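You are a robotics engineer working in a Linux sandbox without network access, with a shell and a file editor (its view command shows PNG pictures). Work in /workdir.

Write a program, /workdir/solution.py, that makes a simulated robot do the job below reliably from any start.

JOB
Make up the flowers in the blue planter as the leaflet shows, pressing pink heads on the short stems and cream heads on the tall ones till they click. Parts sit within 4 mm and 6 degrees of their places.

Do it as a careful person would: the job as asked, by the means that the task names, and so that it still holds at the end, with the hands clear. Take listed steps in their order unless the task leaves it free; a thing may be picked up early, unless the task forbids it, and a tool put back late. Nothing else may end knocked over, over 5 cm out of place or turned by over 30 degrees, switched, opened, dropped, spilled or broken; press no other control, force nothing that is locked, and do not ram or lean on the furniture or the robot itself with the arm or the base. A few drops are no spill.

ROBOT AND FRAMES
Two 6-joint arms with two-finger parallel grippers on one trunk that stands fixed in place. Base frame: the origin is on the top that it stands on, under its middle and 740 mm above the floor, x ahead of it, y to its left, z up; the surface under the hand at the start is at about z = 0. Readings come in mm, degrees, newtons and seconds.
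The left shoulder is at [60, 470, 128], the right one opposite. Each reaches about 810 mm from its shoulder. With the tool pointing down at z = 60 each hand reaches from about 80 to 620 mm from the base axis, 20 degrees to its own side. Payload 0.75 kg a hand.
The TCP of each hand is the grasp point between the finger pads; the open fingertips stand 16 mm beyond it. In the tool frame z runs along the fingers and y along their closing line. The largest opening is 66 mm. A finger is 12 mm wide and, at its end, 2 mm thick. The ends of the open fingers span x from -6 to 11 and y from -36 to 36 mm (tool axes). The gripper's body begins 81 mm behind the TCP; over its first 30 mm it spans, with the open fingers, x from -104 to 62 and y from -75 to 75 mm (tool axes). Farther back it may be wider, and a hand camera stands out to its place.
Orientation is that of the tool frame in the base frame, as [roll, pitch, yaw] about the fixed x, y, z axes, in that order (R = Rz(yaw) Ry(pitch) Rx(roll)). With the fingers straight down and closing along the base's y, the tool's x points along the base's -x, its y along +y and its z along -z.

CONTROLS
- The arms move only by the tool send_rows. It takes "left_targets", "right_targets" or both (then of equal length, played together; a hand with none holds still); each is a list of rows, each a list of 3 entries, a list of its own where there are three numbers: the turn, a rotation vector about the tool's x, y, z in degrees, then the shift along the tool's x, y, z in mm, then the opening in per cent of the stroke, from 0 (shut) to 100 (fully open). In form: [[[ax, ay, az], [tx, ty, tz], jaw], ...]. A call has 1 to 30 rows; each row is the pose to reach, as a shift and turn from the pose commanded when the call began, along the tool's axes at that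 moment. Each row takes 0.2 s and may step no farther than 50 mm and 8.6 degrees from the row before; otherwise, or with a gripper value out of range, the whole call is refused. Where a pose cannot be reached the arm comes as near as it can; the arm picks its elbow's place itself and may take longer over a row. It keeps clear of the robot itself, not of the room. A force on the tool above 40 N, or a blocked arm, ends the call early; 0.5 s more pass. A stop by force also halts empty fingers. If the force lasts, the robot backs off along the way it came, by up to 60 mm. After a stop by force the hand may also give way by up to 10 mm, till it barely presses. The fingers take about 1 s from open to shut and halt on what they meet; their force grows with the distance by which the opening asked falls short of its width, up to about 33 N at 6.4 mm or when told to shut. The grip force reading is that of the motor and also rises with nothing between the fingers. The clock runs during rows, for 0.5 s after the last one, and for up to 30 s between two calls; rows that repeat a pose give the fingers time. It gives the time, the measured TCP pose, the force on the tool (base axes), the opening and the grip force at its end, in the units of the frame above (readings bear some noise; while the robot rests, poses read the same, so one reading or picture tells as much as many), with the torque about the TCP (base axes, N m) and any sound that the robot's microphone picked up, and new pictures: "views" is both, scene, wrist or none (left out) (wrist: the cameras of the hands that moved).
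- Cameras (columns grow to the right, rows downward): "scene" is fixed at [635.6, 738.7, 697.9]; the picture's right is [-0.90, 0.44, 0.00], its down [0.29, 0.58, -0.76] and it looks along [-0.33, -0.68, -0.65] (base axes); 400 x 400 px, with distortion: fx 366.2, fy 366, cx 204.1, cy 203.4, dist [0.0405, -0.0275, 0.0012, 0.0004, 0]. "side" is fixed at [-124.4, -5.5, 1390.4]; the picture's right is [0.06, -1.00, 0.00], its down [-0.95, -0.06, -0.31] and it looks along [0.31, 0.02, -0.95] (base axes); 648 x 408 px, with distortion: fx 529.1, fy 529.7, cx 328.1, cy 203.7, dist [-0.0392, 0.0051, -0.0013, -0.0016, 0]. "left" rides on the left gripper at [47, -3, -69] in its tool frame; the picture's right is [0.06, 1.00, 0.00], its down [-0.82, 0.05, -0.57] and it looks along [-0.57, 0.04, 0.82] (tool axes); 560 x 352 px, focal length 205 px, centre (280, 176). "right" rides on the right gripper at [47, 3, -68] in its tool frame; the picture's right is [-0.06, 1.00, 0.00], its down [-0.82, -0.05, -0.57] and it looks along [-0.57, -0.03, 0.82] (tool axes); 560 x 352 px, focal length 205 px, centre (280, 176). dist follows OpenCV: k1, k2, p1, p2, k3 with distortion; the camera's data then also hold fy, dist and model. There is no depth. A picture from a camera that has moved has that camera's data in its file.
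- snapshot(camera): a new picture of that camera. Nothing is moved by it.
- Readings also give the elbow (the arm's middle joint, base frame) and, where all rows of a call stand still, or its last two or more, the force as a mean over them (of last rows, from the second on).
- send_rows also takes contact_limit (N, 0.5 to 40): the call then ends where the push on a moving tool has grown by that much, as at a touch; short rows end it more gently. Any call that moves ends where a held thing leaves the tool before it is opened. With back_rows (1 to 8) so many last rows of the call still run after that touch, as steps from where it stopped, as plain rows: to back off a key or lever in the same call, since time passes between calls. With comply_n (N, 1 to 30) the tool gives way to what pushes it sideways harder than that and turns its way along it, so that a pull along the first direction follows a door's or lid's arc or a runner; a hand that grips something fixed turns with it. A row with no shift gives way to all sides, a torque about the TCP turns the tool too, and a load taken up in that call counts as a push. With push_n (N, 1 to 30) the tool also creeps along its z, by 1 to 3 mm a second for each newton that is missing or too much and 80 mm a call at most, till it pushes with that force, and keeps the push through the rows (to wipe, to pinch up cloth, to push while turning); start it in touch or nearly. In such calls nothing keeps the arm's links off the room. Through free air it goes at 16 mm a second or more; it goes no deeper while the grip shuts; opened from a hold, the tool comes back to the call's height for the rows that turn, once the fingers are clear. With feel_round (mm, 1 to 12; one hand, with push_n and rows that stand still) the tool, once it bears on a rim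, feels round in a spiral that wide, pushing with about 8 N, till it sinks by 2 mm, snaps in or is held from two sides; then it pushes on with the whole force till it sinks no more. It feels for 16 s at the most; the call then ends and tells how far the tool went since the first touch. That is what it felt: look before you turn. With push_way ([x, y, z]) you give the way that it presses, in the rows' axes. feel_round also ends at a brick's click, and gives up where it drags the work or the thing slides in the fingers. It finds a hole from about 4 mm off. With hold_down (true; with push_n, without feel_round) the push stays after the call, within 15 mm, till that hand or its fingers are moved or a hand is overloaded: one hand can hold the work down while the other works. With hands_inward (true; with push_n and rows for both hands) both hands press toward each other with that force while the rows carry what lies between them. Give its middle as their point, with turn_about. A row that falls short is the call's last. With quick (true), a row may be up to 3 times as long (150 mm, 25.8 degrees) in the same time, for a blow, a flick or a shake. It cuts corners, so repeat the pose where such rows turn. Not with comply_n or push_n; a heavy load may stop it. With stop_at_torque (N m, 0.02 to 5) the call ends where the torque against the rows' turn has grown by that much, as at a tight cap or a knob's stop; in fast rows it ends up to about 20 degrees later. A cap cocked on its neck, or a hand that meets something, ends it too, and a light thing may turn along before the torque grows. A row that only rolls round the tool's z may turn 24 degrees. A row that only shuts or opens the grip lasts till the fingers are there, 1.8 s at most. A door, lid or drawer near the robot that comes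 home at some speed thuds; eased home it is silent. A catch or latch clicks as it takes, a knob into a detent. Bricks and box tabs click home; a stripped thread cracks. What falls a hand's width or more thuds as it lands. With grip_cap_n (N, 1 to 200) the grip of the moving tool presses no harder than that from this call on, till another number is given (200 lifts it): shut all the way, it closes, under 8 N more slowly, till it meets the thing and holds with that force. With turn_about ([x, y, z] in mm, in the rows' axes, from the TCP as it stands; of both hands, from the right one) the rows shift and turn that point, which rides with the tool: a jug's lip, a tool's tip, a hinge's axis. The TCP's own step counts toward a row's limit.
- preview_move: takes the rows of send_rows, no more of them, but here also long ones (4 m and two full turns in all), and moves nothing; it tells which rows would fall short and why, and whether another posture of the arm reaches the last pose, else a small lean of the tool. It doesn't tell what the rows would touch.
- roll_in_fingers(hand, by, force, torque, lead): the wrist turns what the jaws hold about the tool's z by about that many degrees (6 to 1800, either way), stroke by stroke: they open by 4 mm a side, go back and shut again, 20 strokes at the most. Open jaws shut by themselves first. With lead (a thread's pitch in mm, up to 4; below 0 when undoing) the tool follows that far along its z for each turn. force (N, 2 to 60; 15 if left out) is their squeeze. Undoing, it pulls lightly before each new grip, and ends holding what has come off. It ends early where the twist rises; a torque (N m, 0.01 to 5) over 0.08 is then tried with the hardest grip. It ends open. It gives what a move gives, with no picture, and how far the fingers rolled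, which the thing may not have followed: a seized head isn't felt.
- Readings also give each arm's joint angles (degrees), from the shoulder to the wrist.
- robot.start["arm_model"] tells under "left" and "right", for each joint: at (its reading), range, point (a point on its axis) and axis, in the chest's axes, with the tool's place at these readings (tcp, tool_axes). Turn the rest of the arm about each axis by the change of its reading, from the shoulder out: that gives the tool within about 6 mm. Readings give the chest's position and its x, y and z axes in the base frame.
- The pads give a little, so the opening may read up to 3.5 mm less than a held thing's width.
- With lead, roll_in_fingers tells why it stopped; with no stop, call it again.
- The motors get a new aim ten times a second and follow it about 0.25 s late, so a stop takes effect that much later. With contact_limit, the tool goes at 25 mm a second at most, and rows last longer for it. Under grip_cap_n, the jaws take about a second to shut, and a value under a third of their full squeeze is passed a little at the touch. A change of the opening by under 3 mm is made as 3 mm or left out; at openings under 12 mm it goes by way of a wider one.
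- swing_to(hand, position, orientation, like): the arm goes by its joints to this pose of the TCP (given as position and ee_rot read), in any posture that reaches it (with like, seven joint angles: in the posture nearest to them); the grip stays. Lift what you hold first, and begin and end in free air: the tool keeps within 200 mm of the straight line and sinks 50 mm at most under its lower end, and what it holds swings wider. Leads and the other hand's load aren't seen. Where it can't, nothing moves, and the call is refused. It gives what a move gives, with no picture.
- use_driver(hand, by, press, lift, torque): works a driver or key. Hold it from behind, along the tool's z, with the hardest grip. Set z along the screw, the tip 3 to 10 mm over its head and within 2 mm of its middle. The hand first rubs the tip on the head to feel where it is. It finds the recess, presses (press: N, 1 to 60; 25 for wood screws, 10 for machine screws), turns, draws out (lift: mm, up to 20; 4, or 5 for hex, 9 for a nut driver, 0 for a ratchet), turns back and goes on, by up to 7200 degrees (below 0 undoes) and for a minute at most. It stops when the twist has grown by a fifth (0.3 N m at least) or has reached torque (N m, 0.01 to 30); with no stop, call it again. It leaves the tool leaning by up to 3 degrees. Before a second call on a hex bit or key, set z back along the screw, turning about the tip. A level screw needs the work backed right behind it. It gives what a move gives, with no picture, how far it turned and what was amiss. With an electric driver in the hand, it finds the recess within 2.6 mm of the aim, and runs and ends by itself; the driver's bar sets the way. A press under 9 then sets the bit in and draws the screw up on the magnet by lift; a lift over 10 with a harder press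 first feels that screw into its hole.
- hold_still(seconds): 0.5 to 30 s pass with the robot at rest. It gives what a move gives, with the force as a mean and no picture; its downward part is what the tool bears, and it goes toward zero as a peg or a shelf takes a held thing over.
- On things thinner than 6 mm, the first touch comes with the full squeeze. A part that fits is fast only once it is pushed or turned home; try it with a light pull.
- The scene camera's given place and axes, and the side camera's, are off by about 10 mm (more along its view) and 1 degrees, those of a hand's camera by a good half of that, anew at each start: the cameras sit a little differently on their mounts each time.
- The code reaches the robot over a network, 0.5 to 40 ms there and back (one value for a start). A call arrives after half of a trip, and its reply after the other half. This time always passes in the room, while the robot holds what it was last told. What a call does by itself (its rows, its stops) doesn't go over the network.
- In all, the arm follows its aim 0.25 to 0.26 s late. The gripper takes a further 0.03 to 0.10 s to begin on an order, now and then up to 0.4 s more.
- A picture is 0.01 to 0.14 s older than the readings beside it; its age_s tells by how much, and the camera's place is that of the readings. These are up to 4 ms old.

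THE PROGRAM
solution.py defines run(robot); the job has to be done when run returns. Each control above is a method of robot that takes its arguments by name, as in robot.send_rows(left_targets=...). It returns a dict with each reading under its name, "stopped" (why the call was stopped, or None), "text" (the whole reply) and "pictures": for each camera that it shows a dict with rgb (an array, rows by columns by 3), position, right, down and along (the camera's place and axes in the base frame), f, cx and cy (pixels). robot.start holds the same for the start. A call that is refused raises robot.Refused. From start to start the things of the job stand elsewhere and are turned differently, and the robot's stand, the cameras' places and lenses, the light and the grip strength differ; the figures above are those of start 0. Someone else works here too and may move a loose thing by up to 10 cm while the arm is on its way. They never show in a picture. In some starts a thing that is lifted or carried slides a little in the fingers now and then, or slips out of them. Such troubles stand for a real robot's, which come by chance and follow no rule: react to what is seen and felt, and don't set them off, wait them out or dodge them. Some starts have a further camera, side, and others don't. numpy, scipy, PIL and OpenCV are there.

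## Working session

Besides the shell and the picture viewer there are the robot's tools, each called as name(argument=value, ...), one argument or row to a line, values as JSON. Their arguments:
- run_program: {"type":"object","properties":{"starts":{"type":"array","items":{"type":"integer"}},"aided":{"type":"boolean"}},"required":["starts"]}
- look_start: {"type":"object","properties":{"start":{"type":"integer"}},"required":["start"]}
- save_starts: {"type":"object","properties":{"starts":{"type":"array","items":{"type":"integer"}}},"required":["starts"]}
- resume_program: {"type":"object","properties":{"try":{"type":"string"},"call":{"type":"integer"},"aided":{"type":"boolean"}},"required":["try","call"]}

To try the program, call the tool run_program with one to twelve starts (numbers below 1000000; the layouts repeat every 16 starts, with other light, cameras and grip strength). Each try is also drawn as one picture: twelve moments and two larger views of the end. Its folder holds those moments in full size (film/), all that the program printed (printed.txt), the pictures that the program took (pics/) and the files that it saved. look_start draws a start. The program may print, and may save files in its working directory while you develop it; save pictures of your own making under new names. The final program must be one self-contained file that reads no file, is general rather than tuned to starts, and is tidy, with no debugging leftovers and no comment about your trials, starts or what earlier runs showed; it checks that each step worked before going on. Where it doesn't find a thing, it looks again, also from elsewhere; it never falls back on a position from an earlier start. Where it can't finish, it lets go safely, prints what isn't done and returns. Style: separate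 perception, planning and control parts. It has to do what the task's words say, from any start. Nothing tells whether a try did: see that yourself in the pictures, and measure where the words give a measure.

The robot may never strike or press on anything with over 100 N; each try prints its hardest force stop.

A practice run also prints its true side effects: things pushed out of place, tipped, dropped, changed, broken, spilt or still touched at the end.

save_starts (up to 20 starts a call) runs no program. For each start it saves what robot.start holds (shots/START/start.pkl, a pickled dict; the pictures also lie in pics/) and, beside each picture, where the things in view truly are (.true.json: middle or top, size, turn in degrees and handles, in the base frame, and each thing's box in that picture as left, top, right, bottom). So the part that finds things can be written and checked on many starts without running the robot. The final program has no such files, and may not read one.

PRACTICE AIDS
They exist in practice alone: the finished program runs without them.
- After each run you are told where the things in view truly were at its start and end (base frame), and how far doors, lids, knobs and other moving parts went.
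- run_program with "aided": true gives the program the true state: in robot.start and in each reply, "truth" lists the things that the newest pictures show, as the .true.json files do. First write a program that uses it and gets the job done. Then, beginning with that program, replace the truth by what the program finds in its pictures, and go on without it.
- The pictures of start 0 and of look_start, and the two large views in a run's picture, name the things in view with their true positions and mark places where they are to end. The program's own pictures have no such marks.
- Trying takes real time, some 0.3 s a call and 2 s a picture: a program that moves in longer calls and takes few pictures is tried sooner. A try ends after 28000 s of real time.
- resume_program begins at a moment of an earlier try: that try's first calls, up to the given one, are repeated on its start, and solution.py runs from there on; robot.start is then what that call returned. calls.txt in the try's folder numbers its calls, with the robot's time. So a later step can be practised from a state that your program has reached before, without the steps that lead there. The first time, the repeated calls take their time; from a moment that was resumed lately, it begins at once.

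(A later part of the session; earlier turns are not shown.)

```bash
cd /workdir; cat src/k_job.py; cat src/d_fit.py
```

```text
from j_skills import *
# ======================================================================================
# The job, in the leaflet's order
# ======================================================================================

STEPS = [(kind, hole) for kind, holes in (
    ('block', [None]), ('sprig', [0, 2, 4, 6]), ('short stem', [1, 3, 5]), ('pink head', [1, 3, 5]),
    ('tall stem', [7, 8, 9, 10]), ('cream head', [7, 8, 9, 10])) for hole in holes]
MOST_SETBACKS, MOST_SETBACKS_IN_ALL = 10, 70
# Setbacks, and what pictures without the expected content may cause in the numerical work.
FAULTS = (Setback, ArithmeticError, LookupError, ValueError, cv2.error)
SEARCH_SPOTS = np.array([[x, y, 0] for x in (230, 500) for y in (0, 270, -270, 540)], float)


class Missing(Setback):
    """A part that is needed is not known to be anywhere."""

    def __init__(self, kind):
        super().__init__(f'no loose {kind} is in sight')
        self.kind = kind


class Job:
    """Fills the places one by one, recovers from setbacks, and checks the result."""

    def __init__(self, robot):
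        self.rig = Rig(robot)
        self.skills = Skills(self.rig)
        self.done, self.within_reach, self.searched_in_vain, self.setbacks = {}, set(), [], 0

    def loose(self, kind):
        return [thing for thing in self.rig.room.of_kind(kind) if not thing.fitted]

    def place_of(self, kind, hole, done):
        """Where a part belongs; None if what it goes into or onto is not among the steps done."""
        if kind == 'block':
            if not self.loose('planter'):
                raise Missing('planter')
            planter = self.loose('planter')[0]
            for block in self.loose('block'):
                planter.frame = laid_level(planter.frame, pose(planter.at(0), block.frame[:3, :3]))
            return Place(kind, planter, PLANTER_RIM * UP, PLANTER_RIM - PLANTER_FLOOR)
        if 'head' in kind:
            stem = done.get(('short stem' if kind == 'pink head' else 'tall stem', hole))
            return stem and Place(kind, stem, LENGTH[stem.kind] * UP, PEG_LENGTH)
        block = done.get(('block', None))
        return block and Place(kind, block, HOLES[hole] + BLOCK_SIZE[2] * UP, BLOCK_SIZE[2])

    def in_the_way(self, place):
        """Loose parts that lie in or on the planter, or on the block that is to go into it."""
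        boxes = [Solid(box.frame @ pose(LENGTH[box.kind] * UP), [*size[:2] / 2, 14]) for box, size in
                 [(place.base, PLANTER_SIZE - 6)] + [(block, BLOCK_SIZE - 6) for block in self.loose('block')]]
        boxes += [Solid(place.base.frame @ pose(25 * UP), BLOCK_SIZE / 2)]
        return [thing for thing in self.rig.room.things if thing.kind not in ('planter', 'block')
                and (clearance(boxes, thing.balls()[:, :3], 30) - thing.balls()[:, 3]).min() < 0]

    def hemmed_in(self):
        """Loose parts that would be much harder to take in their turn, when more stands in the planter."""
        planner, planned, hemmed = self.rig.planner, dict(self.done), []
        for kind, steps in itertools.groupby(STEPS, lambda step: step[0]):
            for step in steps:
                planned[step] = planned.get(step) or Thing(kind, self.place_of(*step, planned).frame)
            gone = [thing for earlier, _ in planned for thing in self.loose(earlier)]
            added = [part for part in planned.values() if part and not part.fitted]
            for thing in self.loose(kind):
                if thing not in self.within_reach:
                    later = planner.pick_cost(thing, gone, added)
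                    if later > GOOD_COST / 2 and later > planner.pick_cost(thing) + 3:
                        hemmed.append(thing)
                    else:
                        self.within_reach.add(thing)
        return hemmed

    def choose(self, things, goal):
        """The thing that gets to the goal best, and how."""
        planner, options = self.rig.planner, []
        picks = {thing: planner.all_picks(thing) for thing in things}
        for plan in [planner.transfer] * bool(goal) + [planner.best_transfer]:
            options += [(thing, plan(thing, goal, picks[thing])) for thing in things if picks[thing]]
            options = [option for option in options if option[1]]
            if any(transfer.cost < GOOD_COST + 3 for _, transfer in options):
                break
        return min(options, key=lambda option: option[1].cost, default=(None, None))

    @contextlib.contextmanager
    def trying(self, *motions):
        """Has the motions shunned from now on if they end in a setback."""
        try:
            yield
        except Setback:
            self.rig.planner.shun(*motions)
            raise

    def fetch(self, place):
        """Picks up a part for a place, or first one that has to be moved to a spare place."""
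        urgent = self.in_the_way(place) if place.kind == 'block' else self.hemmed_in()
        things = [thing for thing in urgent if thing.kind != place.kind] or urgent or self.loose(place.kind)
        if not things:
            raise Missing(place.kind)
        thing, transfer = self.choose(things, place.goal() if things[0].kind == place.kind else None)
        self.within_reach.update(things if thing is None else [thing])
        if thing is None:
            thing = things[self.rig.chance.integers(len(things))]
            raise Setback(f'no way to take a {thing.kind} was found', thing.middle)
        log('PICK', thing.kind, thing.middle.round(), transfer.pick.hand, round(transfer.pick.cost, 1), round(transfer.cost, 1), 'handover' * bool(transfer.handover), 'relay' * (not transfer.goal.fitted))  # dev
        with self.trying(transfer.pick):
            self.skills.pick(thing, transfer.pick)

    def ways_on(self, arm, place):
        """Transfers for the held part, the best first: to the place, to rest on the table, or down just as it hangs.

        It goes to the table if it isn't for that place, or if it had better be gripped anew.
        """
        planner, held = self.rig.planner, arm.held
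        holding = Motion(arm.hand, Grip(held.kind, inverse(held.frame)), arm.opening, None, 0.0)
        if place and held.kind == place.kind and arm.tries_left > 0:
            yield planner.best_transfer(held, place.goal(), [holding])
        if arm.tries_left > -2:
            yield planner.best_transfer(held, None, [holding])
        yield planner.lay_down(held, holding)

    def bring(self, arm, place):
        """Takes the held part a step toward a place; gives it once fitted."""
        held, skills = arm.held, self.skills
        transfer = next(filter(None, self.ways_on(arm, place)), None)
        arm.tries_left -= 1
        if transfer is None:
            raise Setback(f'no way to go on with the {held.kind} was found')
        log('HOLD', held.kind, arm.hand, round(transfer.cost, 1), 'handover' * bool(transfer.handover), 'relay' * (not transfer.goal.fitted))  # dev
        with self.trying(*transfer.handover or [transfer.place]):
            if transfer.handover:
                skills.hand_over(*transfer.handover)
                return None
            if not transfer.goal.fitted:
                self.within_reach.add(skills.put_down(transfer.place))
                return None
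            part = skills.fit(place, transfer.place)
        with contextlib.suppress(Setback):
            part.fitted = skills.check_fitted(part, self.rig.other(arm))
        if not part.fitted:
            self.rig.room.things.remove(part)
            raise Setback(f'the {part.kind} is not to be seen in its place', part.middle)
        return part

    def advance(self, place):
        """Takes the next step toward filling a place; gives the part once it is fitted."""
        for thing in self.loose(place.kind):
            if place.holds(thing) and 'head' not in place.kind:
                return place.settle(thing)
        return self.bring(self.rig.holder, place) if self.rig.holder else self.fetch(place)

    def search(self, kind):
        """Looks for a part, first over all of the table, then from nearer by, spot by spot; false if in vain."""
        if self.searched_in_vain.count(kind) < 2:
            self.rig.survey()
            for spot in SEARCH_SPOTS:
                if not self.loose(kind):
                    self.rig.look_around(spot)
            self.searched_in_vain += [kind] * (not self.loose(kind))
        return bool(self.loose(kind))

    def recover(self, setback):
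        """Looks again at where a setback happened; false if there is no use in going on."""
        rig = self.rig
        for arm in rig.arms.values():
            if not arm.held and arm.opening < 15:
                arm.grip(25)
        if isinstance(setback, Missing):
            return self.search(setback.kind)
        racked = len(rig.room.racked())
        if setback.where is not None and not rig.look_around(setback.where):
            rig.survey()
        elif len(rig.room.racked()) < racked and not rig.holder:
            rig.survey()
        if isinstance(setback, Astray):
            self.inspect()
        return True

    def fill(self, kind, hole):
        """Fits one part, trying again after setbacks; gives the part, or None if it has to give up."""
        self.rig.planner.shunned.clear()
        most, trouble = min(self.setbacks + MOST_SETBACKS, MOST_SETBACKS_IN_ALL), None
        for _ in range(4 * MOST_SETBACKS):
            if self.setbacks >= most:
                break
            try:
                setback, trouble = trouble, None
                if setback and not self.recover(setback):
                    break
                place = self.place_of(kind, hole, self.done)
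                part = place and self.advance(place)
                if part or not place:
                    return part
            except FAULTS as fault:
                print(f'{kind}: {fault}')
                log('SETBACK', fault if isinstance(fault, Setback) else 'CRASH ' + __import__('traceback').format_exc())  # dev
                self.setbacks, trouble = self.setbacks + 1, fault if isinstance(fault, Setback) else None
        return None

    def fill_all(self):
        """Always goes on with the first step that isn't done, till each is done or has failed twice."""
        failed = []
        while True:
            step = next((step for step in STEPS if not self.done.get(step) and failed.count(step) < 2), None)
            if step is None:
                return
            log('STEP', *step, job=self)  # dev
            self.done[step] = self.fill(*step)
            failed += [step] * (not self.done[step])

    def clear_hands(self):
        """Puts down what is still held, and parks both arms."""
        rig = self.rig
        for _ in range(4):
            if rig.holder:
                with contextlib.suppress(*FAULTS):
                    self.bring(rig.holder, None)
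        if rig.holder:
            with contextlib.suppress(Setback):
                self.skills.lower_and_release(rig.holder)
        for arm in 2 * list(rig.arms.values()):
            with contextlib.suppress(Setback):
                rig.park(arm)

    def come_undone(self, block):
        """The steps whose parts are seen, from several sides, not to be in their places."""
        rig, undone = self.rig, []
        points = carry(block.frame, [[x, 0, z] for x in (-105, 105) for z in (60, 190)])
        views = rig.views_of(Sight(points, (330, 400, 480), (35, 25, 45), rig.room.arrangement()), 3)
        for step, part in self.done.items():
            verdicts = [shows_part(view, part, rig.screens([part])) for view in views if part]
            if not any(verdicts) and verdicts.count(False) > 1:
                undone.append(step)
        log('INSPECT', len(views), undone)  # dev
        return undone

    def inspect(self):
        """Forgets the parts that are not in the arrangement, even after its own place has been found anew."""
        block = self.done.get(('block', None))
        if not block or not self.come_undone(block):
            return
        self.rig.look_around(block.middle, 200)
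        undone = self.come_undone(block)
        for step in undone:
            print(f'{step[0]}: it is no longer to be seen in its place')
            self.rig.room.things.remove(self.done.pop(step))
        if undone:
            self.rig.look_around(block.middle, 200)

    def report(self):
        """Prints what isn't done."""
        faults = []
        for kind, hole in STEPS:
            part, name = self.done.get((kind, hole)), kind if hole is None else f'{kind} at hole {hole + 1}'
            if not part or not part.home:
                faults.append(f'{name} ({"pressed on, but no click was heard" if part else "not fitted"})')
        print('Not done: ' + ', '.join(faults) if faults else 'The arrangement is made up.')

    def run(self):
        try:
            if self.rig.planner is None:
                self.rig.first_survey()
            self.fill_all()
            self.clear_hands()
            log('STEP', 'inspect', job=self)  # dev
            self.inspect()
            self.fill_all()
        except FAULTS as fault:
            print(f'Giving up: {fault}')
            log('CRASH', __import__('traceback').format_exc())  # dev
        if self.rig.planner:
            self.clear_hands()
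        self.report()


def run(robot):
    Job(robot).run()
from c_calib import *
# ======================================================================================
# Perception: colours, and fitting a part's outline to pictures
# ======================================================================================


def ramp(value, low, high):
    return np.clip((value - low) / (high - low), 0, 1)


def sample(image, pixels):
    """The image's values at a table of pixels; zero outside it."""
    return cv2.remap(image, pixels.astype(np.float32), None, cv2.INTER_LINEAR)


def clear_mask(view):
    """One where the camera sees past its own fingers, else zero."""
    if 'clear' not in view.cache:
        mask = np.ones((view.height, view.width), np.uint8)
        for side in (-1, 1):
            cuts = [[[x, side * (view.openings[view.hand] / 2 + y), z] for x in (low, high) for y in (inner, outer)]
                    for z, low, high, inner, outer in np.vstack([[16.5, -3, 9, 0, 2], FINGER])]
            pixels = view.project(carry(view.tool, cuts))[0].astype(np.int32)
            for pair in zip(pixels, pixels[1:]):
                cv2.fillConvexPoly(mask, cv2.convexHull(np.vstack(pair)), 0)
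        view.cache['clear'] = cv2.erode(mask, np.ones((3, 3), np.uint8), borderValue=0).astype(np.float32)
    return view.cache['clear']


def measure_table_colour(views):
    """The median colour of the work area, which is mostly bare table, in one camera's pictures."""
    spots = np.stack(np.meshgrid(np.arange(0, 520, 13), np.arange(-520, 520, 13), 0), -1)[:, :, 0]
    seen = []
    for view in views:
        pixels = view.project(spots)[0]
        seen.append(sample(view.rgb, pixels)[sample(clear_mask(view), pixels) == 1])
    return np.maximum(np.median(np.vstack(seen), 0), 1)


def tints(view):
    """Brightness, greenness and coolness of each pixel, all relative to the table."""
    if 'tints' not in view.cache:
        smooth = cv2.GaussianBlur(view.rgb.astype(np.float32), (0, 0), 0.6)
        red, green, blue = cv2.split(np.log(smooth / view.model.table_colour.astype(np.float32) + 0.06))
        view.cache['tints'] = green, 1.45 * green - red - 0.45 * blue, blue - 0.55 * green - 0.45 * red
    return view.cache['tints']


def standing_out(light):
    """How much brighter or darker each pixel is than its wider surroundings."""
    small = np.clip(128 + 64 * light[::4, ::4], 0, 255).astype(np.uint8)
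    return light - (cv2.resize(cv2.medianBlur(small, 25), light.shape[::-1]) - np.float32(128)) / 64


COLOURS = {
    'green': lambda light, green, cool: np.clip(green / 0.4, -0.1, 1.3),
    'stalk': lambda light, green, cool: ramp(green, 0.08, 0.2) * ramp(green - 0.8 * cool, 0.14, 0.28),
    'leaf': lambda light, green, cool: ramp(green, 0.07, 0.14) * ramp(0.8 * cool - green, -0.4, -0.22),
    'yellow': lambda light, green, cool: ramp(green, 0.08, 0.2) * ramp(light, -2.4, -1.2),
    'pink': lambda light, green, cool: ramp(-green, 0.08, 0.4),
    'cream': lambda light, green, cool: ramp(np.abs(standing_out(light) + 0.05), 0.12, 0.3) * ramp(green, -0.3, -0.15),
    'pale': lambda light, green, cool: ramp(-np.abs(green), -0.25, -0.12) * ramp(light, -1.3, -0.9),
    'blue': lambda light, green, cool: ramp(cool, 0.2, 0.4) * ramp(light, -1.6, -1.2),
    'oak': lambda light, green, cool: ramp(-cool, 0.04, 0.16) * ramp(-np.abs(green), -0.2, -0.1),
    'dark': lambda light, green, cool: ramp(cv2.dilate(light, np.ones((9, 9))) - light, 0.15, 1.0),
}


def colour_map(view, colour):
    if colour not in view.cache:
        view.cache[colour] = COLOURS[colour](*tints(view))
    return view.cache[colour]


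def cut_off_behind(view, corners):
    """The corners of that part of a convex piece which lies well in front of a camera."""
    depth = view.project(corners)[1] - 15
    ahead = depth > 0
    share = depth[ahead, None] / (depth[ahead, None] - depth[~ahead])
    cuts = corners[ahead, None] + share[..., None] * (corners[~ahead] - corners[ahead, None])
    return np.vstack([corners[ahead], cuts.reshape(-1, 3)])


def outline(view, frame, shape, above=-np.inf, screens=(), spacing=2.0):
    """For each coloured piece: points of its visible outline, their pixels and outward normals."""
    hulls = []
    for piece in shape:
        corners = carry(frame, piece.corners)
        to_eye = view.eye - corners.mean(0)
        corners = cut_off_behind(view, corners)
        if len(corners) > 2 and (unit(to_eye) @ frame[:3, 2] * piece.mark > 0.35 or not piece.mark):
            pixels, depth = view.project(corners)
            order = cv2.convexHull(pixels.astype(np.float32), returnPoints=False)[:, 0]
            sides = pixels[np.roll(order, -1)] - pixels[order]
            hulls.append((piece, corners[order], pixels[order], depth[order], sides,
                          unit(sides)[:, ::-1] * [1, -1], norm(to_eye)))
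    for piece, corners, pixels, depth, sides, normals, distance in hulls:
        if piece.colour is None:
            continue
        reached = np.r_[0, np.cumsum(norm(sides))]
        at = np.linspace(0, reached[-1], int(np.clip(reached[-1] / spacing, 8, 1500)), endpoint=False) + 1e-3
        k = np.searchsorted(reached[1:-1], at)
        share = ((at - reached[k]) / norm(sides)[k])[:, None]
        spots, after = pixels[k] + share * sides[k], (k + 1) % len(pixels)
        share = share / (share + (1 - share) * (depth[after] / depth[k])[:, None])
        points = corners[k] + share * (corners[after] - corners[k])
        shown = (sample(clear_mask(view), spots[None])[0] == 1) & (points[:, 2] > above)
        shown &= np.cumsum(shown) % (1 + shown.sum() // 200) == 0
        for other, _, its_pixels, _, _, its_normals, its_distance in hulls:
            in_front = other.colour in ('green', None) or its_distance < distance
            if other is not piece and (other.colour == piece.colour or in_front and not (other.mark or piece.mark)):
                shown &= ((spots[:, None] - its_pixels) * its_normals).sum(2).max(1) > 1
        if screens and shown.any():
            shown[shown] = in_sight(view.eye, points[shown], screens)
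        if shown.any():
            yield piece, points[shown], spots[shown], normals[k][shown]


def find_edges(view, colour, pixels, normals, reach):
    """How far along each normal the colour ends, and how clearly (0 to 1)."""
    steps = np.arange(-np.ceil(reach) - 2, np.ceil(reach) + 2.1, 0.5)
    line = pixels[:, None] + steps[:, None] * normals[:, None]
    amount, clear = sample(colour_map(view, colour), line), sample(clear_mask(view), line)
    rgb = sample(view.rgb, line).astype(float)
    drop = amount[:, :-6] - amount[:, 6:]
    if colour == 'pale':
        drop = amount[:, :-6] * norm(np.log((rgb[:, :-6] + 20) / (rgb[:, 6:] + 20))) / 0.4
    drop = np.clip(drop, 0, 1) * (clear[:, :-6] * clear[:, 6:] == 1)
    change, steps = norm(rgb[:, 4:-2] - rgb[:, 2:-4]), steps[3:-3]
    best = (drop * np.sqrt(change) / (1 + (steps / reach) ** 2)).argmax(1)
    near = (np.abs(steps - steps[best, None]) < 1.1) * (change ** 3 + 1e-6)
    return near @ steps / near.sum(1), ramp(drop[np.arange(len(best)), best], 0.15, 0.5)


class Fit:
    """A part's frame, fitted so that its outline lies on the edges in the pictures.

    spread tells how far it may shift (mm) and turn (degrees) about the pivot, along the given axes.
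    With a carrier (a pose) the frame and the axes are given relative to that.
    Only what lies above the given level, and behind none of the screens (solids), counts.
    """

    SWELL = 0.6  # By so many pixels, blur may push the whole outline out or in.

    def __init__(self, shape, frame, views, spread, pivot=(0, 0, 0), axes=np.eye(3), carrier=np.eye(4),
                 above=-np.inf, screens=()):
        self.shape, self.views, self.carrier, self.screens = shape, views, carrier, screens
        self.first, self.axes, self.pivot, self.above = frame, axes, carry(frame, pivot), above
        self.spread = np.array(spread, float) * [1, 1, 1, DEG, DEG, DEG]
        self.frame, self.moved = frame, np.zeros(6)
        self.agreement, self.doubt = 0.0, np.diag(self.spread ** 2)
        self.hits, self.heights, self.endwise, self.colours = np.zeros((4, 0))

    def run(self, reach=6.0):
        """Edges are first sought within reach (mm), then ever nearer."""
        while True:
            self.step(reach)
            if reach < 0.8:
                return self
            reach *= 0.55

    def step(self, reach):
        """Moves the part toward the edges that are found within a reach (mm) of its outline."""
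        frame, axes, found = self.carrier @ self.frame, self.carrier[:3, :3] @ self.axes, []
        pivot = carry(self.carrier, self.pivot + self.axes @ self.moved[:3])
        for view in self.views:
            for piece, points, pixels, normals in outline(view, frame, self.shape, self.above, self.screens):
                depth = view.project(points)[1]
                reaches = np.maximum([reach, 0], 0.6 * piece.roughness)
                span, near = np.clip(reaches * view.focal / depth.mean(), 1.5, 30)
                miss, clearness = find_edges(view, piece.colour, pixels, normals, span)
                noise = np.hypot(0.7 * span, piece.roughness * view.focal / depth)
                away = -(normals * (pixels - view.centre)).sum(1)
                slope = np.c_[view.focal * normals, away] / depth[:, None] @ view.camera[:3, :3].T
                found.append((np.c_[slope @ axes, np.cross(points - pivot, slope) @ axes] * self.spread, miss,
                              clearness / (1 + (1.6 * miss / span) ** 2) ** 2 / noise ** 2,
                              clearness * (np.abs(miss) < near), carry(inverse(frame), points)[:, 2],
                              (unit(slope) @ frame[:3, 2]) ** 2, np.full(len(miss), piece.colour)))
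        if not found:
            self.agreement, (self.hits, self.heights, self.endwise, self.colours) = 0.0, np.zeros((4, 0))
            return
        rows, misses, weights, self.hits, self.heights, self.endwise, self.colours = map(np.concatenate, zip(*found))
        rows = np.c_[rows, np.full(len(rows), self.SWELL)]
        doubt = np.linalg.inv(rows.T @ (rows * weights[:, None]) + np.eye(7))[:6]
        self.moved += self.spread * (doubt @ (rows.T @ (weights * misses) - np.r_[self.moved / self.spread, 0]))
        spin = turn(self.axes @ self.moved[3:])
        self.frame = pose(self.pivot + self.axes @ self.moved[:3] - spin @ self.pivot, spin) @ self.first
        self.agreement = self.hits.mean()
        self.doubt = doubt[:, :6] * np.outer(self.spread, self.spread)

    @property
    def evenness(self):
        """The agreement, with each colour counting alike."""
        return np.mean([self.hits[self.colours == colour].mean() for colour in set(self.colours)] or 0)

    def end_seen(self, height):
        """How well (0 to 1) the pictures bear out that the part ends at this height."""
        weight = self.endwise * (np.abs(self.heights - height) < 2.5)
        return weight @ self.hits / (weight.sum() + 0.1)

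    def doubt_at(self, point):
        """The covariance of a point of the part, along the axes that its frame is given in."""
        lever = carry(self.frame, point) - self.pivot - self.axes @ self.moved[:3]
        slope = np.c_[self.axes, np.cross(self.axes.T, lever).T]
        return slope @ self.doubt @ slope.T
```

```bash
cd /workdir; cat src/b_parts.py; cat src/i_rig.py; cat dev/devlog.py; cat dev/tools.py
```

```text
from a_geom import *
# ======================================================================================
# The parts. Each one's frame has its origin at the foot and its z toward the top.
# ======================================================================================

PLANTER_SIZE = np.array([272.0, 74.0, 44.0])
BLOCK_SIZE = np.array([256.0, 58.0, 50.0])
PLANTER_FLOOR, PLANTER_RIM = 8.0, 42.0
FRONT_HOLES = np.array([[x, -16.0, 0] for x in range(-105, 106, 35)])
BACK_HOLES = np.array([[x, 16.0, 0] for x in range(-105, 106, 70)])
HOLES = np.vstack([FRONT_HOLES, BACK_HOLES])
LENGTH = {'planter': 44.0, 'block': 50.0, 'sprig': 122.0, 'short stem': 134.0, 'tall stem': 181.0,
          'pink head': 40.0, 'cream head': 40.0}
STEM_RADIUS, STALK_RADIUS, PEG_RADIUS, PEG_LENGTH, BARE_STALK = 3.3, 3.0, 2.2, 10.0, 66.0
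BOWL_HEIGHT, BOWL_RADIUS = 26.0, 21.0
RACK_SIZE = np.array([244.0, 166.0, 31.0])
RACK_HOLES = {'short stem': np.array([[x, 0.0, 0] for x in (-66, 0, 66)]),
              'tall stem': np.array([[x, 58.0, 0] for x in (-99, -33, 33, 99)])}


class Piece:
    """A convex piece of a part, whose colour names what sets its outline off.

    A mark is seen only from above (1) or only from below (-1). The true outline may be off by the roughness.
    """

    def __init__(self, corners, colour, mark=0, roughness=0.0):
        self.corners, self.colour, self.mark, self.roughness = np.array(corners, float), colour, mark, roughness


def lathe(profile, colour, mark=0, at=(0, 0, 0), roughness=0.0):
    """A round piece, from (height, radius) pairs."""
    ring = heading(np.arange(20) * np.pi / 10)
    return Piece(np.vstack([at + z * UP + radius * ring for z, radius in profile]), colour, mark, roughness)


def slab(size, profile, rounding, colour):
    """A box with round upright edges, from (height, inset) pairs."""
    arcs = [(np.sign(heading(start + 45 * DEG)), heading(start + np.linspace(0, 90, 4) * DEG))
            for start in np.arange(4) * 90 * DEG]
    return Piece(np.vstack([corner * (size / 2 - rounding) + (rounding - inset) * arc + z * UP
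                            for z, inset in profile for corner, arc in arcs]), colour)


def stem_shape(length):
    return [lathe([(0, 2.8), (1.5, STEM_RADIUS), (length - PEG_LENGTH, STEM_RADIUS)], 'green'),
            lathe([(length - PEG_LENGTH, PEG_RADIUS), (length - 1, PEG_RADIUS), (length, 1.5)], 'green')]


def head_shape(colour):
    bowl = [(12, 12), (16, 17.2), (21, 20.4), (BOWL_HEIGHT, BOWL_RADIUS), (33, 18.5), (38, 12)]
    return [lathe([(0, 7), (11, 7)], 'green'), lathe([(0, 2.5)], 'dark', -1),
            lathe([(12.5, 11)], 'green', -1, roughness=3), lathe([(37, 3.8)], 'yellow', 1, roughness=2),
            lathe(bowl, colour, roughness=2.5)]


SHAPES = {
    'planter': [slab(PLANTER_SIZE, [(0, 2), (2, 0), (39.5, 0), (41.5, 2)], 8, 'blue')],
    'block': [slab(BLOCK_SIZE, [(0, 0), (49, 0), (50, 1)], 1.5, 'oak')]
    + [lathe([(BLOCK_SIZE[2], 3.3)], 'dark', 1, hole) for hole in HOLES],
    'sprig': [lathe([(0, 2.6), (1, STALK_RADIUS), (BARE_STALK + 10, STALK_RADIUS)], 'green'),
              lathe([(BARE_STALK, 4), (88, 21), (108, 21), (122, 8)], None)],
    'short stem': stem_shape(LENGTH['short stem']),
    'tall stem': stem_shape(LENGTH['tall stem']),
    'pink head': head_shape('pink'),
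    'cream head': head_shape('cream'),
}
# Off the table, a cream bowl may be seen against anything.
RAISED_SHAPES = {**SHAPES, 'cream head': head_shape('pale')}

# Swollen boxes (middle, half sizes, radius) that fill each part.
BULK = {
    'planter': [((0, 0, 4), (133, 34, 1), 3)] + [((0, y, 22), (133, 1, 19), 3) for y in (-33, 33)]
    + [((x, 0, 22), (1, 34, 19), 3) for x in (-132, 132)],
    'block': [((0, 0, 25), (124, 25, 21), 4)],
    'sprig': [((0, 0, 40), (0, 0, 36.5), 3.5)]
    + [((0, 0, z), (0, 0, 0), radius) for z, radius in ((72, 10), (84, 14), (100, 23))],
    **{kind: [((0, 0, LENGTH[kind] / 2), (0, 0, LENGTH[kind] / 2 - 3.5), 3.5)] for kind in RACK_HOLES},
    **{kind: [((0, 0, 7), (0, 0, 0), 7), ((0, 0, 23), (0, 0, 0), 20)] for kind in ('pink head', 'cream head')},
}


def family(kind):
    return kind.split()[-1]


class Thing:
    """A part, where it is believed to be, whether it has been fitted, and if so, whether it went home."""

    def __init__(self, kind, frame):
        self.kind, self.frame, self.fitted, self.home = kind, frame, False, True

    @property
    def axis(self):
        return self.frame[:3, 2]

    def at(self, height):
        """The point on its axis so far from its foot."""
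        return self.frame[:3, 3] + height * self.axis

    @property
    def middle(self):
        return self.at(LENGTH[self.kind] / 2)

    @property
    def corners(self):
        return carry(self.frame, np.vstack([piece.corners for piece in SHAPES[self.kind]]))

    def settled(self):
        """Puts right what can't be: a head at rest that leans a little, a part that reaches into the table."""
        if 'head' in self.kind and abs(self.axis[2]) > 0.96:
            axis = UP * np.sign(self.axis[2])
            self.frame = upright_frame(self.at(BOWL_HEIGHT) - BOWL_HEIGHT * axis, axis)
        self.frame = shifted(self.frame, max(0, -self.corners[:, 2].min()) * UP)
        return self

    def same_as(self, other):
        """Whether both take up the same space."""
        return family(self.kind) == family(other.kind) and norm(self.middle - other.middle) < 25

    def solids(self):
        return [Solid(self.frame @ pose(middle), half, radius) for middle, half, radius in BULK[self.kind]]

    def balls(self):
        """Balls (x, y, z, radius) that fill it."""
        balls = []
        for middle, half, radius in BULK[self.kind]:
            spans = [np.linspace(-h, h, 1 + int(np.ceil(h / 8))) for h in half]
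            balls += [[*carry(self.frame, np.add(middle, spot)), radius] for spot in itertools.product(*spans)]
        return np.array(balls)
from h_arm import *
# ======================================================================================
# Control: both arms in the room, and looking about with their cameras
# ======================================================================================

# Postures (of the left arm) from which the cameras see all of the table, high above anything on it.
SURVEY = np.array([
    [-33, -39, 112, 15, 78, 120], [-68, -16, 92, 25, 77, 121], [-69, 3, 71, 41, 101, 97], [-32, 14, 58, -24, 87, 78],
    [4, 7, 60, 2, 97, 81], [14, -25, 97, 3, 101, 124], [35, -40, 113, -35, 89, 15], [15, -26, 109, -45, 100, -69],
    [46, -24, 108, -47, 92, -111], [98, -23, 108, -43, 101, -85], [65, -16, 102, -40, 76, -107],
    [36, -2, 86, -37, 79, -91], [-22, 25, 51, -50, 99, -78], [-23, 9, 74, -44, 82, -123],
    [-57, -24, 105, -39, 70, -106], [-96, -29, 100, 22, 94, -93], [-112, -34, 111, 40, 92, -70]]) * DEG
RAISE = np.array([0, -14, 4, 0, 0, 0]) * DEG


class Rig:
    """Both arms, and what is known of the room."""

    def __init__(self, robot):
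        self.link = Link(robot)
        self.arms = {hand: Arm(self.link, hand) for hand in SIDE}
        self.room = self.planner = None
        self.chance = np.random.default_rng(0)

    @property
    def holder(self):
        return next((arm for arm in self.arms.values() if arm.held), None)

    def other(self, arm):
        return self.arms[OTHER[arm.hand]]

    def check_hold(self, arm):
        """Raises a setback if the arm has lost what it held, or has come to hold it by a wrong spot."""
        if arm.held and not is_held_width(arm.held.kind, arm.opening):
            arm.grip(0)
            if arm.opening < EMPTY_WIDTH:
                lost, arm.held = Thing(arm.held.kind, arm.tool @ arm.held.frame), None
                raise Setback(f'the {lost.kind} is not in the fingers', lost.middle)
            if arm.tries_left >= 0:
                arm.tries_left = -1
                raise Setback(f'the {arm.held.kind} has slipped in the fingers')

    def expect(self, arm, done, text):
        self.check_hold(arm)
        if not done:
            raise Setback(f'the {arm.hand} arm was held up {text}')

    def route(self, arm, goal):
        """The corners of a free way to a posture, if need be back along the arm's trail; None if there is none."""
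        upright = arm.held.axis if arm.held and arm.held.kind == 'block' else None
        space = self.planner.space(arm.hand, (), self.other(arm).solids())
        way = functools.partial(space.route, chance=self.chance, opening=arm.opening, load=arm.load, upright=upright)
        corners, parked = way(arm.q, goal), mirrored(arm.hand, PARK)
        if corners is None:
            onward = way(parked, goal)
            back = onward and (way(arm.q, parked, through=arm.trail) or way(arm.q, parked))
            corners = back and back + onward
        return corners

    def move(self, arm, goal, corners=None):
        """Takes an arm to a posture by a free way; it goes on where a row merely falls short."""
        for tries_left in (2, 1, 0):
            if np.abs(arm.q - goal).max() < 1.5 * DEG:
                return
            corners = corners or self.route(arm, goal)
            if corners is None:
                raise Setback(f'the {arm.hand} arm has no free way')
            log('move', arm.hand, (np.array(corners) / DEG).round().astype(int).tolist())  # dev
            arm.trail += [arm.q, *corners]
            done, corners = arm.travel(corners, 0.6 if arm.held else 0.85), None
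            log('   off', (arm.q - goal) / DEG)  # dev
            self.expect(arm, done or tries_left and not self.link.reply['stopped'], 'on its way')
            if done:
                return

    def slide(self, arm, tool, step=12.0):
        """Takes the tool to a pose on a straight line."""
        self.expect(arm, arm.go_straight(tool, step), 'on a straight move')

    def park(self, arm):
        self.move(arm, mirrored(arm.hand, PARK))
        arm.trail.clear()

    def screens(self, skip=(), arms=()):
        """What may hide something from a camera."""
        return (self.room.TRUNK + [solid for thing in self.room.things if thing not in skip for solid in thing.solids()]
                + [solid for arm in arms for solid in arm.model.solids(arm.q, arm.opening)])

    def turn_to(self, arm, sight):
        """Brings a free hand to where its camera has this sight; false if there is no such place."""
        other = self.other(arm)
        screens = self.screens(sight.skip, [other]) + self.room.sheets
        for posture in self.planner.viewpoints(arm.hand, sight, screens, other.solids(), arm.q):
            corners = self.route(arm, posture)
            if corners:
                if arm.opening < FULL_OPENING - 4:
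                    arm.grip(FULL_OPENING)
                self.move(arm, posture, corners)
                log('viewpoint', arm.hand, (carry(arm.tool, arm.model.mount[:3, 3]) - sight.points.mean(0)).round())  # dev
                return True
        return False

    def sweep(self, jitter):
        """Pictures from all the survey postures, each moved at random by about so many degrees."""
        views = []
        for arm in self.arms.values():
            if not arm.held:
                arm.grip(FULL_OPENING)
                for posture in SURVEY:
                    change = self.chance.normal(size=6) * jitter * DEG * [1, 0, 0, 1, 1, 2]
                    self.expect(arm, arm.travel([mirrored(arm.hand, posture + change)]), 'while looking about')
                    views.append(arm.look())
                self.expect(arm, arm.travel([mirrored(arm.hand, PARK)]), 'while looking about')
        return views

    def first_survey(self):
        """Calibrates the arms by the pictures of a sweep, and finds the room and the parts in them."""
        for arm in self.arms.values():
            self.expect(arm, arm.travel([arm.q + RAISE]), 'while rising')
        for arm in self.arms.values():
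            self.expect(arm, arm.travel([mirrored(arm.hand, PARK)]), 'while rising')
        views = self.sweep(0)
        if not Calibration(list(self.link.models.values()), views).fit():
            views += self.sweep(3)
            if not Calibration(list(self.link.models.values()), views).fit():
                raise Setback('the cameras could not be calibrated')
        for hand, model in self.link.models.items():
            model.table_colour = measure_table_colour([view for view in views if view.hand == hand])
        self.room = Room(views)
        self.room.take_in(views, WORK_LOW, WORK_HIGH)
        self.level_on_table(views)
        self.room.mark_out()
        self.planner = Planner(self.link.models, self.room)

    def level_on_table(self, views):
        """Makes the table the level zero, going by the block, whose height is known."""
        for block in self.room.of_kind('block'):
            height = fit_thing(block, views, 3).frame[2, 3]
            log('table at', height)  # dev
            if block.axis[2] > 0.999 and abs(height) < 8:
                for model in self.link.models.values():
                    model.footing = shifted(model.footing, -height * UP)
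                for thing in self.room.things:
                    thing.frame = shifted(thing.frame, -height * UP)
                    thing.settled()

    def take_in(self, views, low, high):
        self.room.take_in(views, low, high, [arm.held.kind for arm in self.arms.values() if arm.held])
        self.room.mark_out()

    def survey(self):
        """Looks over all of the table again."""
        for arm in self.arms.values():
            self.park(arm)
        self.take_in(self.sweep(3), WORK_LOW, WORK_HIGH)

    def views_of(self, sight, most):
        """Pictures from several sides, taken by the free hands, the nearer one first."""
        views, target, slopes = [], sight.points.mean(0), np.array(sight.slopes)
        for arm in self.arms.values():
            self.park(arm)
        for arm in sorted(self.arms.values(), key=lambda arm: norm(shoulder(arm.hand) - target)):
            for change in (0, -20, 15, -10)[:most // 2 + 1]:
                sight.slopes = slopes + change
                if not arm.held and len(views) < most and self.turn_to(arm, sight):
                    views.append(arm.look())
                    sight.used.append(views[-1].eye)
            self.park(arm)
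        return views

    def look_around(self, point, radius=150.0):
        """Looks from several sides at what lies round a point; false if there are too few places to do so from."""
        centre, reach = np.r_[point[:2], 30], np.array([radius, radius, 1e3])
        points = centre + np.vstack([0 * UP, radius / 2 * heading(np.arange(4) * np.pi / 2)])
        views = self.views_of(Sight(points, (270, 330, 400, 480), (60, 48, 72)), 6)
        if len(views) >= 3:
            self.take_in(views, np.maximum(centre - reach, WORK_LOW), np.minimum(centre + reach, WORK_HIGH))
        log('found', [(t.kind, t.middle.round(), t.axis.round(2)) for t in self.room.things if norm(t.middle - centre) < radius * 1.4 and not t.fitted])  # dev
< truncated lines 309-316 >
...isinstance(a,np.ndarray): return np.array2string(a,precision=1 if np.abs(a).max(initial=0)>1.01 else 2,suppress_small=True,max_line_width=200,separator=' ')
    if isinstance(a,(float,np.floating)): return f'{a:.2f}'.rstrip('0').rstrip('.')
    if isinstance(a,(list,tuple)): return '['+' '.join(map(fmt,a))+']'
    return str(a)
def log(*a,job=None):
    if S['f'] is None: return
    print(S['calls'],*map(fmt,a),*([f"t={S['clock']:.0f} cpu={time.process_time():.0f} mb={__import__('resource').getrusage(0).ru_maxrss//1024}"] if job else []),file=S['f'],flush=True)
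    if job:
        r=job.rig.link.robot; job.rig.link.robot=None; rep=job.rig.link.reply; job.rig.link.reply={k:v for k,v in rep.items() if k!='pictures'}
        pickle.dump(job,open(f"job{S['calls']}.pkl",'wb')); job.rig.link.robot=r; job.rig.link.reply=rep
        if S['stop'] and S['stop'](a): raise Stop()
def show(tag,*items):
    if S['f'] is None or not S['show']: return
    import cv2
    from d_fit import outline,find_edges,carry
    from mont import mont
    ims=[]
    for v,frame,fit in items:
        o=list(outline(v,frame,fit.shape,fit.above,fit.screens))
        c=np.vstack([px for _,_,px,_ in o]) if o else np.array([[0,0],[559,351]])
        m=(c.min(0)+c.max(0))/2; r=max(np.ptp(c,axis=0).max()/2+12,35)
        lo=np.clip(m-r,0,[550,342]).astype(int); hi=np.clip(m+r,lo+8,[560,352]).astype(int); zoom=330/max(hi-lo)
        im=cv2.resize(np.clip(v.rgb[lo[1]:hi[1],lo[0]:hi[0]]*(170/v.model.table_colour),0,255).astype(np.uint8),None,fx=zoom,fy=zoom,interpolation=cv2.INTER_CUBIC)
        for piece,P,px,n in o:
            mm,w=find_edges(v,piece.colour,px,n,1.5)
            for p,ww in zip(px,w): cv2.circle(im,tuple(((p-lo+.5)*zoom).astype(int)),1,(255,255,0) if ww>.5 else (255,0,0),-1)
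        im=cv2.copyMakeBorder(im,0,max(0,330-im.shape[0]),0,max(0,330-im.shape[1]),0)[:330,:330].copy()
        cv2.putText(im,f"{S['calls']} {tag} {v.hand[0]} {fit.agreement:.2f}",(3,14),0,.5,(0,255,255)); ims.append(im)
    S['n']+=1
    cv2.imwrite(f"s_{S['calls']:04d}_{S['n']:03d}_{tag}.jpg",np.hstack(ims)[...,::-1])
SKIP=('stops so far','stopped in','left_','right_','chest','text','truth','pictures','clock','arm_model')
class Rec:
    def __init__(s,robot,calls=0):
        s.r=robot; s.start=robot.start; s.Refused=robot.Refused; S['f']=open('out.txt','w'); S['calls']=calls; s.g=open('log.pkl','wb'); s.keep('start',{},robot.start)
    def keep(s,name,k,r):
        import cv2
        d=dict(r); d['pictures']={h:dict(p,rgb=cv2.imencode('.png',p['rgb'])[1]) for h,p in (r.get('pictures') or {}).items() if h in('left','right')}
        pickle.dump((S['calls'],name,k,d),s.g); s.g.flush()
    def __getattr__(s,name):
        def f(**k):
            r=getattr(s.r,name)(**k); S['calls']+=1; S['clock']=r.get('clock',S['clock']); s.keep(name,k,r)
            ex={k:v for k,v in r.items() if not k.startswith(SKIP) and 'allow' not in k and v}
            if ex: log('   !',name,ex)
            return r
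        return f
def final(job):
    from a_geom import inverse,carry,pose,axis_turn,DEG,norm
    from b_parts import HOLES
    r=job.rig.link.robot.snapshot(camera='scene'); T=r.get('truth')
    if not T: return
    T=T['things'] if isinstance(T,dict) else T
    pl=[a for a in T if 'planter' in a['name']]
    if not pl: return
    F=inverse(pose(pl[0]['centre'],axis_turn(2,pl[0]['yaw']*DEG))); H=np.vstack([HOLES,-HOLES]); bad=[]
    for a in T:
        n=a['name']; p=carry(F,np.array(a['centre'],float))
        if 'planter' in n: continue
        z={'block':11,'sprig':47,'short':53,'tall':76.5,'pink':130,'cream':177}[next(k for k in('block','sprig','short','tall','pink','cream',' ') if k in n)] if any(k in n for k in('block','sprig','short','tall','pink','cream')) else None
        if z is None: continue
        e=norm(p[:2]) if 'block' in n else norm(H[:,:2]-p[:2]).min()
        bad.append(f"{n.split()[0] if 'flower' in n else n.split()[-1]}:{e:.0f},{p[2]-z:.0f},{a['tilt']:.0f}"+'!!'*bool(e>3.5 or abs(p[2]-z)>2 or a['tilt']>5))
    log('TRUTH',' '.join(bad))
def main(robot,resume=None,stop=None,patch=None):
    import k_job,traceback
    S['stop']=stop
    if resume:
        job=pickle.load(open(f'/workdir/runs/{resume[0]}/job{resume[1]}.pkl','rb')); job.rig.link.robot=Rec(robot,resume[1]); job.rig.link.reply={**job.rig.link.reply,**robot.start}
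    else: job=k_job.Job(Rec(robot))
    if patch: patch(job)
    try: job.run(); log('END',job=job); final(job)
    except Stop: pass
    except Exception: log('CRASH',traceback.format_exc()); raise
def drops(job):
    """lets parts fall on their way, to practise the recovery"""
    import h_arm,zlib
    seed=zlib.crc32(str(job.rig.link.reply['left_position']).encode()); R=np.random.default_rng(seed)
    kinds=['sprig','short stem','pink head','tall stem','cream head']
    plan={k:[int(R.integers(3)),R.uniform(.1,1)] for k in R.choice(kinds,3,replace=False)}
    if R.random()<.4: plan['block']=[0,R.uniform(.1,1)]
    log('DROPS',plan); orig=h_arm.Arm.travel; follow=h_arm.Arm.follow
    def travel(self,corners,pace=.85):
        p=self.held and plan.get(self.held.kind)
        if p:
            p[0]-=1
            if p[0]==-1:
                self.follow=lambda path:follow(self,path[:max(2,int(p[1]*len(path)))])
                orig(self,corners,pace); del self.follow
                log('SETBACK (injected drop)',self.held.kind,(self.tool@self.held.frame)[:3,3].round())
                self.grip(min(self.opening+14,66)); self.grip(0); return False
        return orig(self,corners,pace)
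    h_arm.Arm.travel=travel
def halfpress(job):
    """misses and half presses on purpose, saving what the watcher sees after the lift"""
    import j_skills,copy
    from j_skills import UP,shifted,Setback,heading
    R=np.random.default_rng(1); seen=set(); orig=j_skills.Skills.press_head
    def keep(self,arm,watcher,place,gauge,tag):
        arm.relax(); depth=gauge.depth(arm.tool)
        self.rig.slide(arm,shifted(arm.tool,(depth+16)*UP),4)
        view=watcher.look(); T=self.rig.link.reply.get('truth'); log('SAMPLE',tag,depth)
        pickle.dump(dict(tag=tag,view=view,gauge=gauge,tool=arm.tool,hand=arm.hand,screens=self.rig.screens([place.base],[arm]),truth=T,depth=depth,seat=place.seat),open(f"half{S['calls']}.pkl",'wb'))
    def press_head(self,arm,watcher,place,gauge):
        arm.creep(gauge.foot,gauge.goal+4.5*UP,-UP,2.0); self.measure(arm,watcher,place,gauge)
        key=id(place.base)
        if key not in seen:
            seen.add(key); goal=gauge.goal.copy(); gauge.goal=goal+R.uniform(2,3.5)*heading(R.uniform(0,7))
            if self.press(arm,gauge,1.6): return True
            keep(self,arm,watcher,place,gauge,'miss'); raise Setback('(injected miss)')
        free=arm.force[2]; want=R.uniform(6,13); clicks=self.rig.link.clicks
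        arm.creep(gauge.foot,gauge.goal-2.5*UP,-UP,1.2,4.0,0.75)
        for _ in range(5):
            if arm.force[2]-free>want: break
            arm.lean(-4*UP)
        keep(self,arm,watcher,place,gauge,'half')
        if self.rig.link.clicks>clicks: arm.creep(gauge.foot,gauge.goal-9*UP,-UP,3); return True
        return orig(self,arm,watcher,place,gauge)
    j_skills.Skills.press_head=press_head
def jam(job):
    """weak presses, misses and pulled-out stems on purpose"""
    import j_skills
    from j_skills import UP,heading,Skills
    R=np.random.default_rng(2); press,caught,head=Skills.press,Skills.has_caught,Skills.press_head
    todo=['weak2','pull','miss','weak3','pull','miss','weak2']; seen=set(); now=dict(mode=None,left=0)
    def press_head(self,arm,watcher,place,gauge):
        key=tuple(np.round(np.linalg.solve(job.done[('block',None)].frame,place.frame)[:2,3]/12)); now['mode']=None
        if key not in seen and todo:
            seen.add(key); now['mode']=todo.pop(0); now['left']={'weak2':2,'weak3':3,'pull':9,'miss':1}[now['mode']]; log('SETBACK (injected)',now['mode'])
        return head(self,arm,watcher,place,gauge)
    def weak(self,arm,gauge,least=-np.inf):
        if not now['mode'] or now['left']<=0: return press(self,arm,gauge,least)
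        now['left']-=1
        if now['mode']=='miss':
            gauge.goal=gauge.goal+R.uniform(2,3.5)*heading(R.uniform(0,7)); return press(self,arm,gauge,least)
        free=arm.force[2]; clicks=self.rig.link.clicks
        arm.creep(gauge.foot,gauge.goal-2.5*UP,-UP,1.2,4.0,0.75)
        for _ in range(4):
            if arm.force[2]-free>8: break
            arm.lean(-4*UP)
        log('   weak press',gauge.depth(arm.tool)); return self.rig.link.clicks>clicks
    def has_caught(self,arm,watcher,place,gauge):
        if now['mode']=='pull':
            arm.relax(); return False
        r=caught(self,arm,watcher,place,gauge); log('SETBACK (info) caught',r); return r
    Skills.press,Skills.has_caught,Skills.press_head=weak,has_caught,press_head
def clumsy(job):
    """last-resort put-downs and missed handovers on purpose"""
    import j_skills,k_job
    from j_skills import Skills,backed
    ways,close,over=k_job.Job.ways_on,Skills.close_on,Skills.hand_over; todo={'sprig':2,'short stem':1,'pink head':1,'cream head':2}; now=dict(miss=0,n=0)
    def ways_on(self,arm,place):
        k=arm.held.kind
        if k in todo:
            todo[k]-=1
            if todo[k]==0: arm.tries_left=-2; log('SETBACK (injected) lay down',k)
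        return ways(self,arm,place)
    def hand_over(self,give,take):
        now['n']+=1; now['miss']=now['n'] in (1,4)
        try: return over(self,give,take)
        finally: now['miss']=0
    def close_on(arm,thing,grasp,where=None):
        if now['miss']:
            log('SETBACK (injected) missed handover'); grasp=backed(grasp,45); arm.go_straight(backed(grasp,5),8)
        return close(arm,thing,grasp,where)
    k_job.Job.ways_on,Skills.hand_over,Skills.close_on=ways_on,hand_over,staticmethod(close_on)
import sys,pickle,time,json,glob; sys.path.insert(0,'/workdir/src'); sys.path.insert(0,'/workdir/dev')
import importlib,os
for _m in sorted(os.listdir('/workdir/src')):
    if _m.endswith('.py'): exec(f'from {_m[:-3]} import *')
from mont import mont
np.set_printoptions(linewidth=200,suppress=True,precision=2)
def old_views(run,E=None,tag=''):
    L=pickle.load(open(f'/workdir/runs/{run}/log.pkl','rb')); E=E or {h:ArmModel(h,L[0]) for h in SIDE}; V=[]
    for l in L[1:]:
        for h,p in l.get('pictures',{}).items():
            if h in SIDE and l['tag'].startswith(tag):
                v=View(E,h,l); v.l=l; v.tag=l['tag']; V.append(v)
    return E,V
def open_mask0(v):
    dark=(cv2.blur(v.rgb.max(2),(3,3))<70).astype(np.uint8); dark[:120]=0
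    dark=cv2.morphologyEx(dark,cv2.MORPH_OPEN,np.ones((5,5),np.uint8))
    return cv2.dilate(dark,np.ones((3,3),np.uint8))==0
def ortho(v,origin,ex,ey,w,h,res=0.25):
    """picture resampled on a plane: origin at the centre, ex right, ey up"""
    a=(np.arange(int(w/res))+.5)*res-w/2;b=h/2-(np.arange(int(h/res))+.5)*res
    P=np.array(origin,float)+a[None,:,None]*np.array(ex,float)+b[:,None,None]*np.array(ey,float)
    uv,d=v.project(P); uv[d<1]=-9
    return cv2.remap(v.rgb,uv[...,0].astype(np.float32),uv[...,1].astype(np.float32),cv2.INTER_CUBIC)
def grid(im,w,h,res,step=10,x0=0,y0=0):
    im=im.copy();o=im.copy()
    for x in np.arange(np.ceil((x0-w/2)/step)*step,x0+w/2,step):
        c=int(round((x-x0+w/2)/res-.5));cv2.line(o,(c,0),(c,im.shape[0]),(255,255,255),1);cv2.putText(im,'%d'%x,(c+1,im.shape[0]-3),0,.35,(255,255,0),1)
    for y in np.arange(np.ceil((y0-h/2)/step)*step,y0+h/2,step):
        c=int(round((h/2-(y-y0))/res-.5));cv2.line(o,(0,c),(im.shape[1],c),(255,255,255),1);cv2.putText(im,'%d'%y,(1,c-2),0,.35,(255,255,0),1)
    return cv2.addWeighted(im,.7,o,.3,0)
def survey_run(s): return f'01{5 if s<8 else 6}_start{s}'
def all_truth(L):
    T={}
    for l in L:
        t=l.get('truth') or []
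        for a in (t['things'] if isinstance(t,dict) else t): T[(a['name'],tuple(a['centre']))]=a
    return list(T.values())
def true_axis(a): return np.sin(a['tilt']*DEG)*heading((a['yaw']-90)*DEG)+np.cos(a['tilt']*DEG)*UP
def load_survey(s):
    E,P=pickle.load(open(f'/workdir/runs/{survey_run(s)}/cal.pkl','rb'))
    L=pickle.load(open(f'/workdir/runs/{survey_run(s)}/log.pkl','rb'))
    V=old_views(survey_run(s),E,'survey')[1]
    for h in SIDE: E[h].table_colour=measure_table_colour([v for v in V if v.hand==h])
    return E,V,all_truth(L[:20]),P
def level_warp(v,im,z,res=2,x0=-120,x1=860,y0=-720,y1=720):
    xs=np.arange(x1,x0,-res);ys=np.arange(y1,y0,-res)
    P=np.stack(np.broadcast_arrays(xs[:,None],ys[None],z),-1); uv,d=v.project(P); uv[d<1]=-9
    return cv2.remap(im,uv[...,0].astype(np.float32),uv[...,1].astype(np.float32),cv2.INTER_LINEAR,borderValue=[np.nan]*4)

def overlay(v,frame,shape,zoom=5,pad=10,size=None,edges=True):
    o=list(outline(v,frame,shape)); 
    c=v.project(carry(frame,np.vstack([p.corners for p in shape])))[0]
    lo=np.clip(c.min(0)-pad,0,[550,342]).astype(int); hi=np.clip(c.max(0)+pad,lo+8,[560,352]).astype(int)
    if size: zoom=size/max(hi-lo)
    im=np.clip(v.rgb[lo[1]:hi[1],lo[0]:hi[0]]*(170/v.model.table_colour),0,255).astype(np.uint8)
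    im=cv2.resize(im,None,fx=zoom,fy=zoom,interpolation=cv2.INTER_CUBIC)
    for piece,P,px,n in o:
        m,w=find_edges(v,piece.colour,px,n,1.5)
        for p,nn,mm,ww in zip(px,n,m,w):
            cv2.circle(im,tuple(((p-lo+.5)*zoom).astype(int)),1,(255,255,0) if ww>.5 else (255,0,0),-1)
    return im
def true_frame(a,O=np.zeros(3)):
    c=np.array(a['centre'])+O; n=a['name']
    if 'planter' in n or 'block' in n: return pose(c-UP*a['size'][2]/2,axis_turn(2,a['yaw']*DEG))
    ax=true_axis(a); return upright_frame(c-ax*a['size'][2]/2,ax)
def kind_of(a):
    n=a['name']
    for k,w in (('planter','planter'),('block','block'),('sprig','sprig'),('short stem','short'),('tall stem','tall'),('pink head','pink'),('cream head','cream')):
        if w in n: return k

def stream(run,lo=0,hi=10**9):
    """{call: (name,args,reply)} with decoded pictures"""
    out={}
    with open(f'/workdir/runs/{run}/log.pkl','rb') as f:
        while True:
            try: c,n,k,d=pickle.load(f)
            except EOFError: break
            if c>hi: break
            if c>=lo:
                d['pictures']={h:dict(p,rgb=cv2.imdecode(p['rgb'],1)) for h,p in d['pictures'].items()}
                out[c]=(n,k,d)
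    return out
def load_job(run,call=None):
    js=sorted(int(f.split('job')[-1][:-4]) for f in glob.glob(f'/workdir/runs/{run}/job*.pkl'))
    c=max([j for j in js if call is None or j<=call] or js[:1])
    return pickle.load(open(f'/workdir/runs/{run}/job{c}.pkl','rb'))
def set_reply(job,S,call):
    rep=dict(job.rig.link.reply)
    for c in sorted(S):
        if c<=call: rep.update(S[c][2])
    job.rig.link.reply=rep
def truths(d,word=''):
    t=d.get('truth') or []
    return [a for a in (t['things'] if isinstance(t,dict) else t) if word in a['name']]
```

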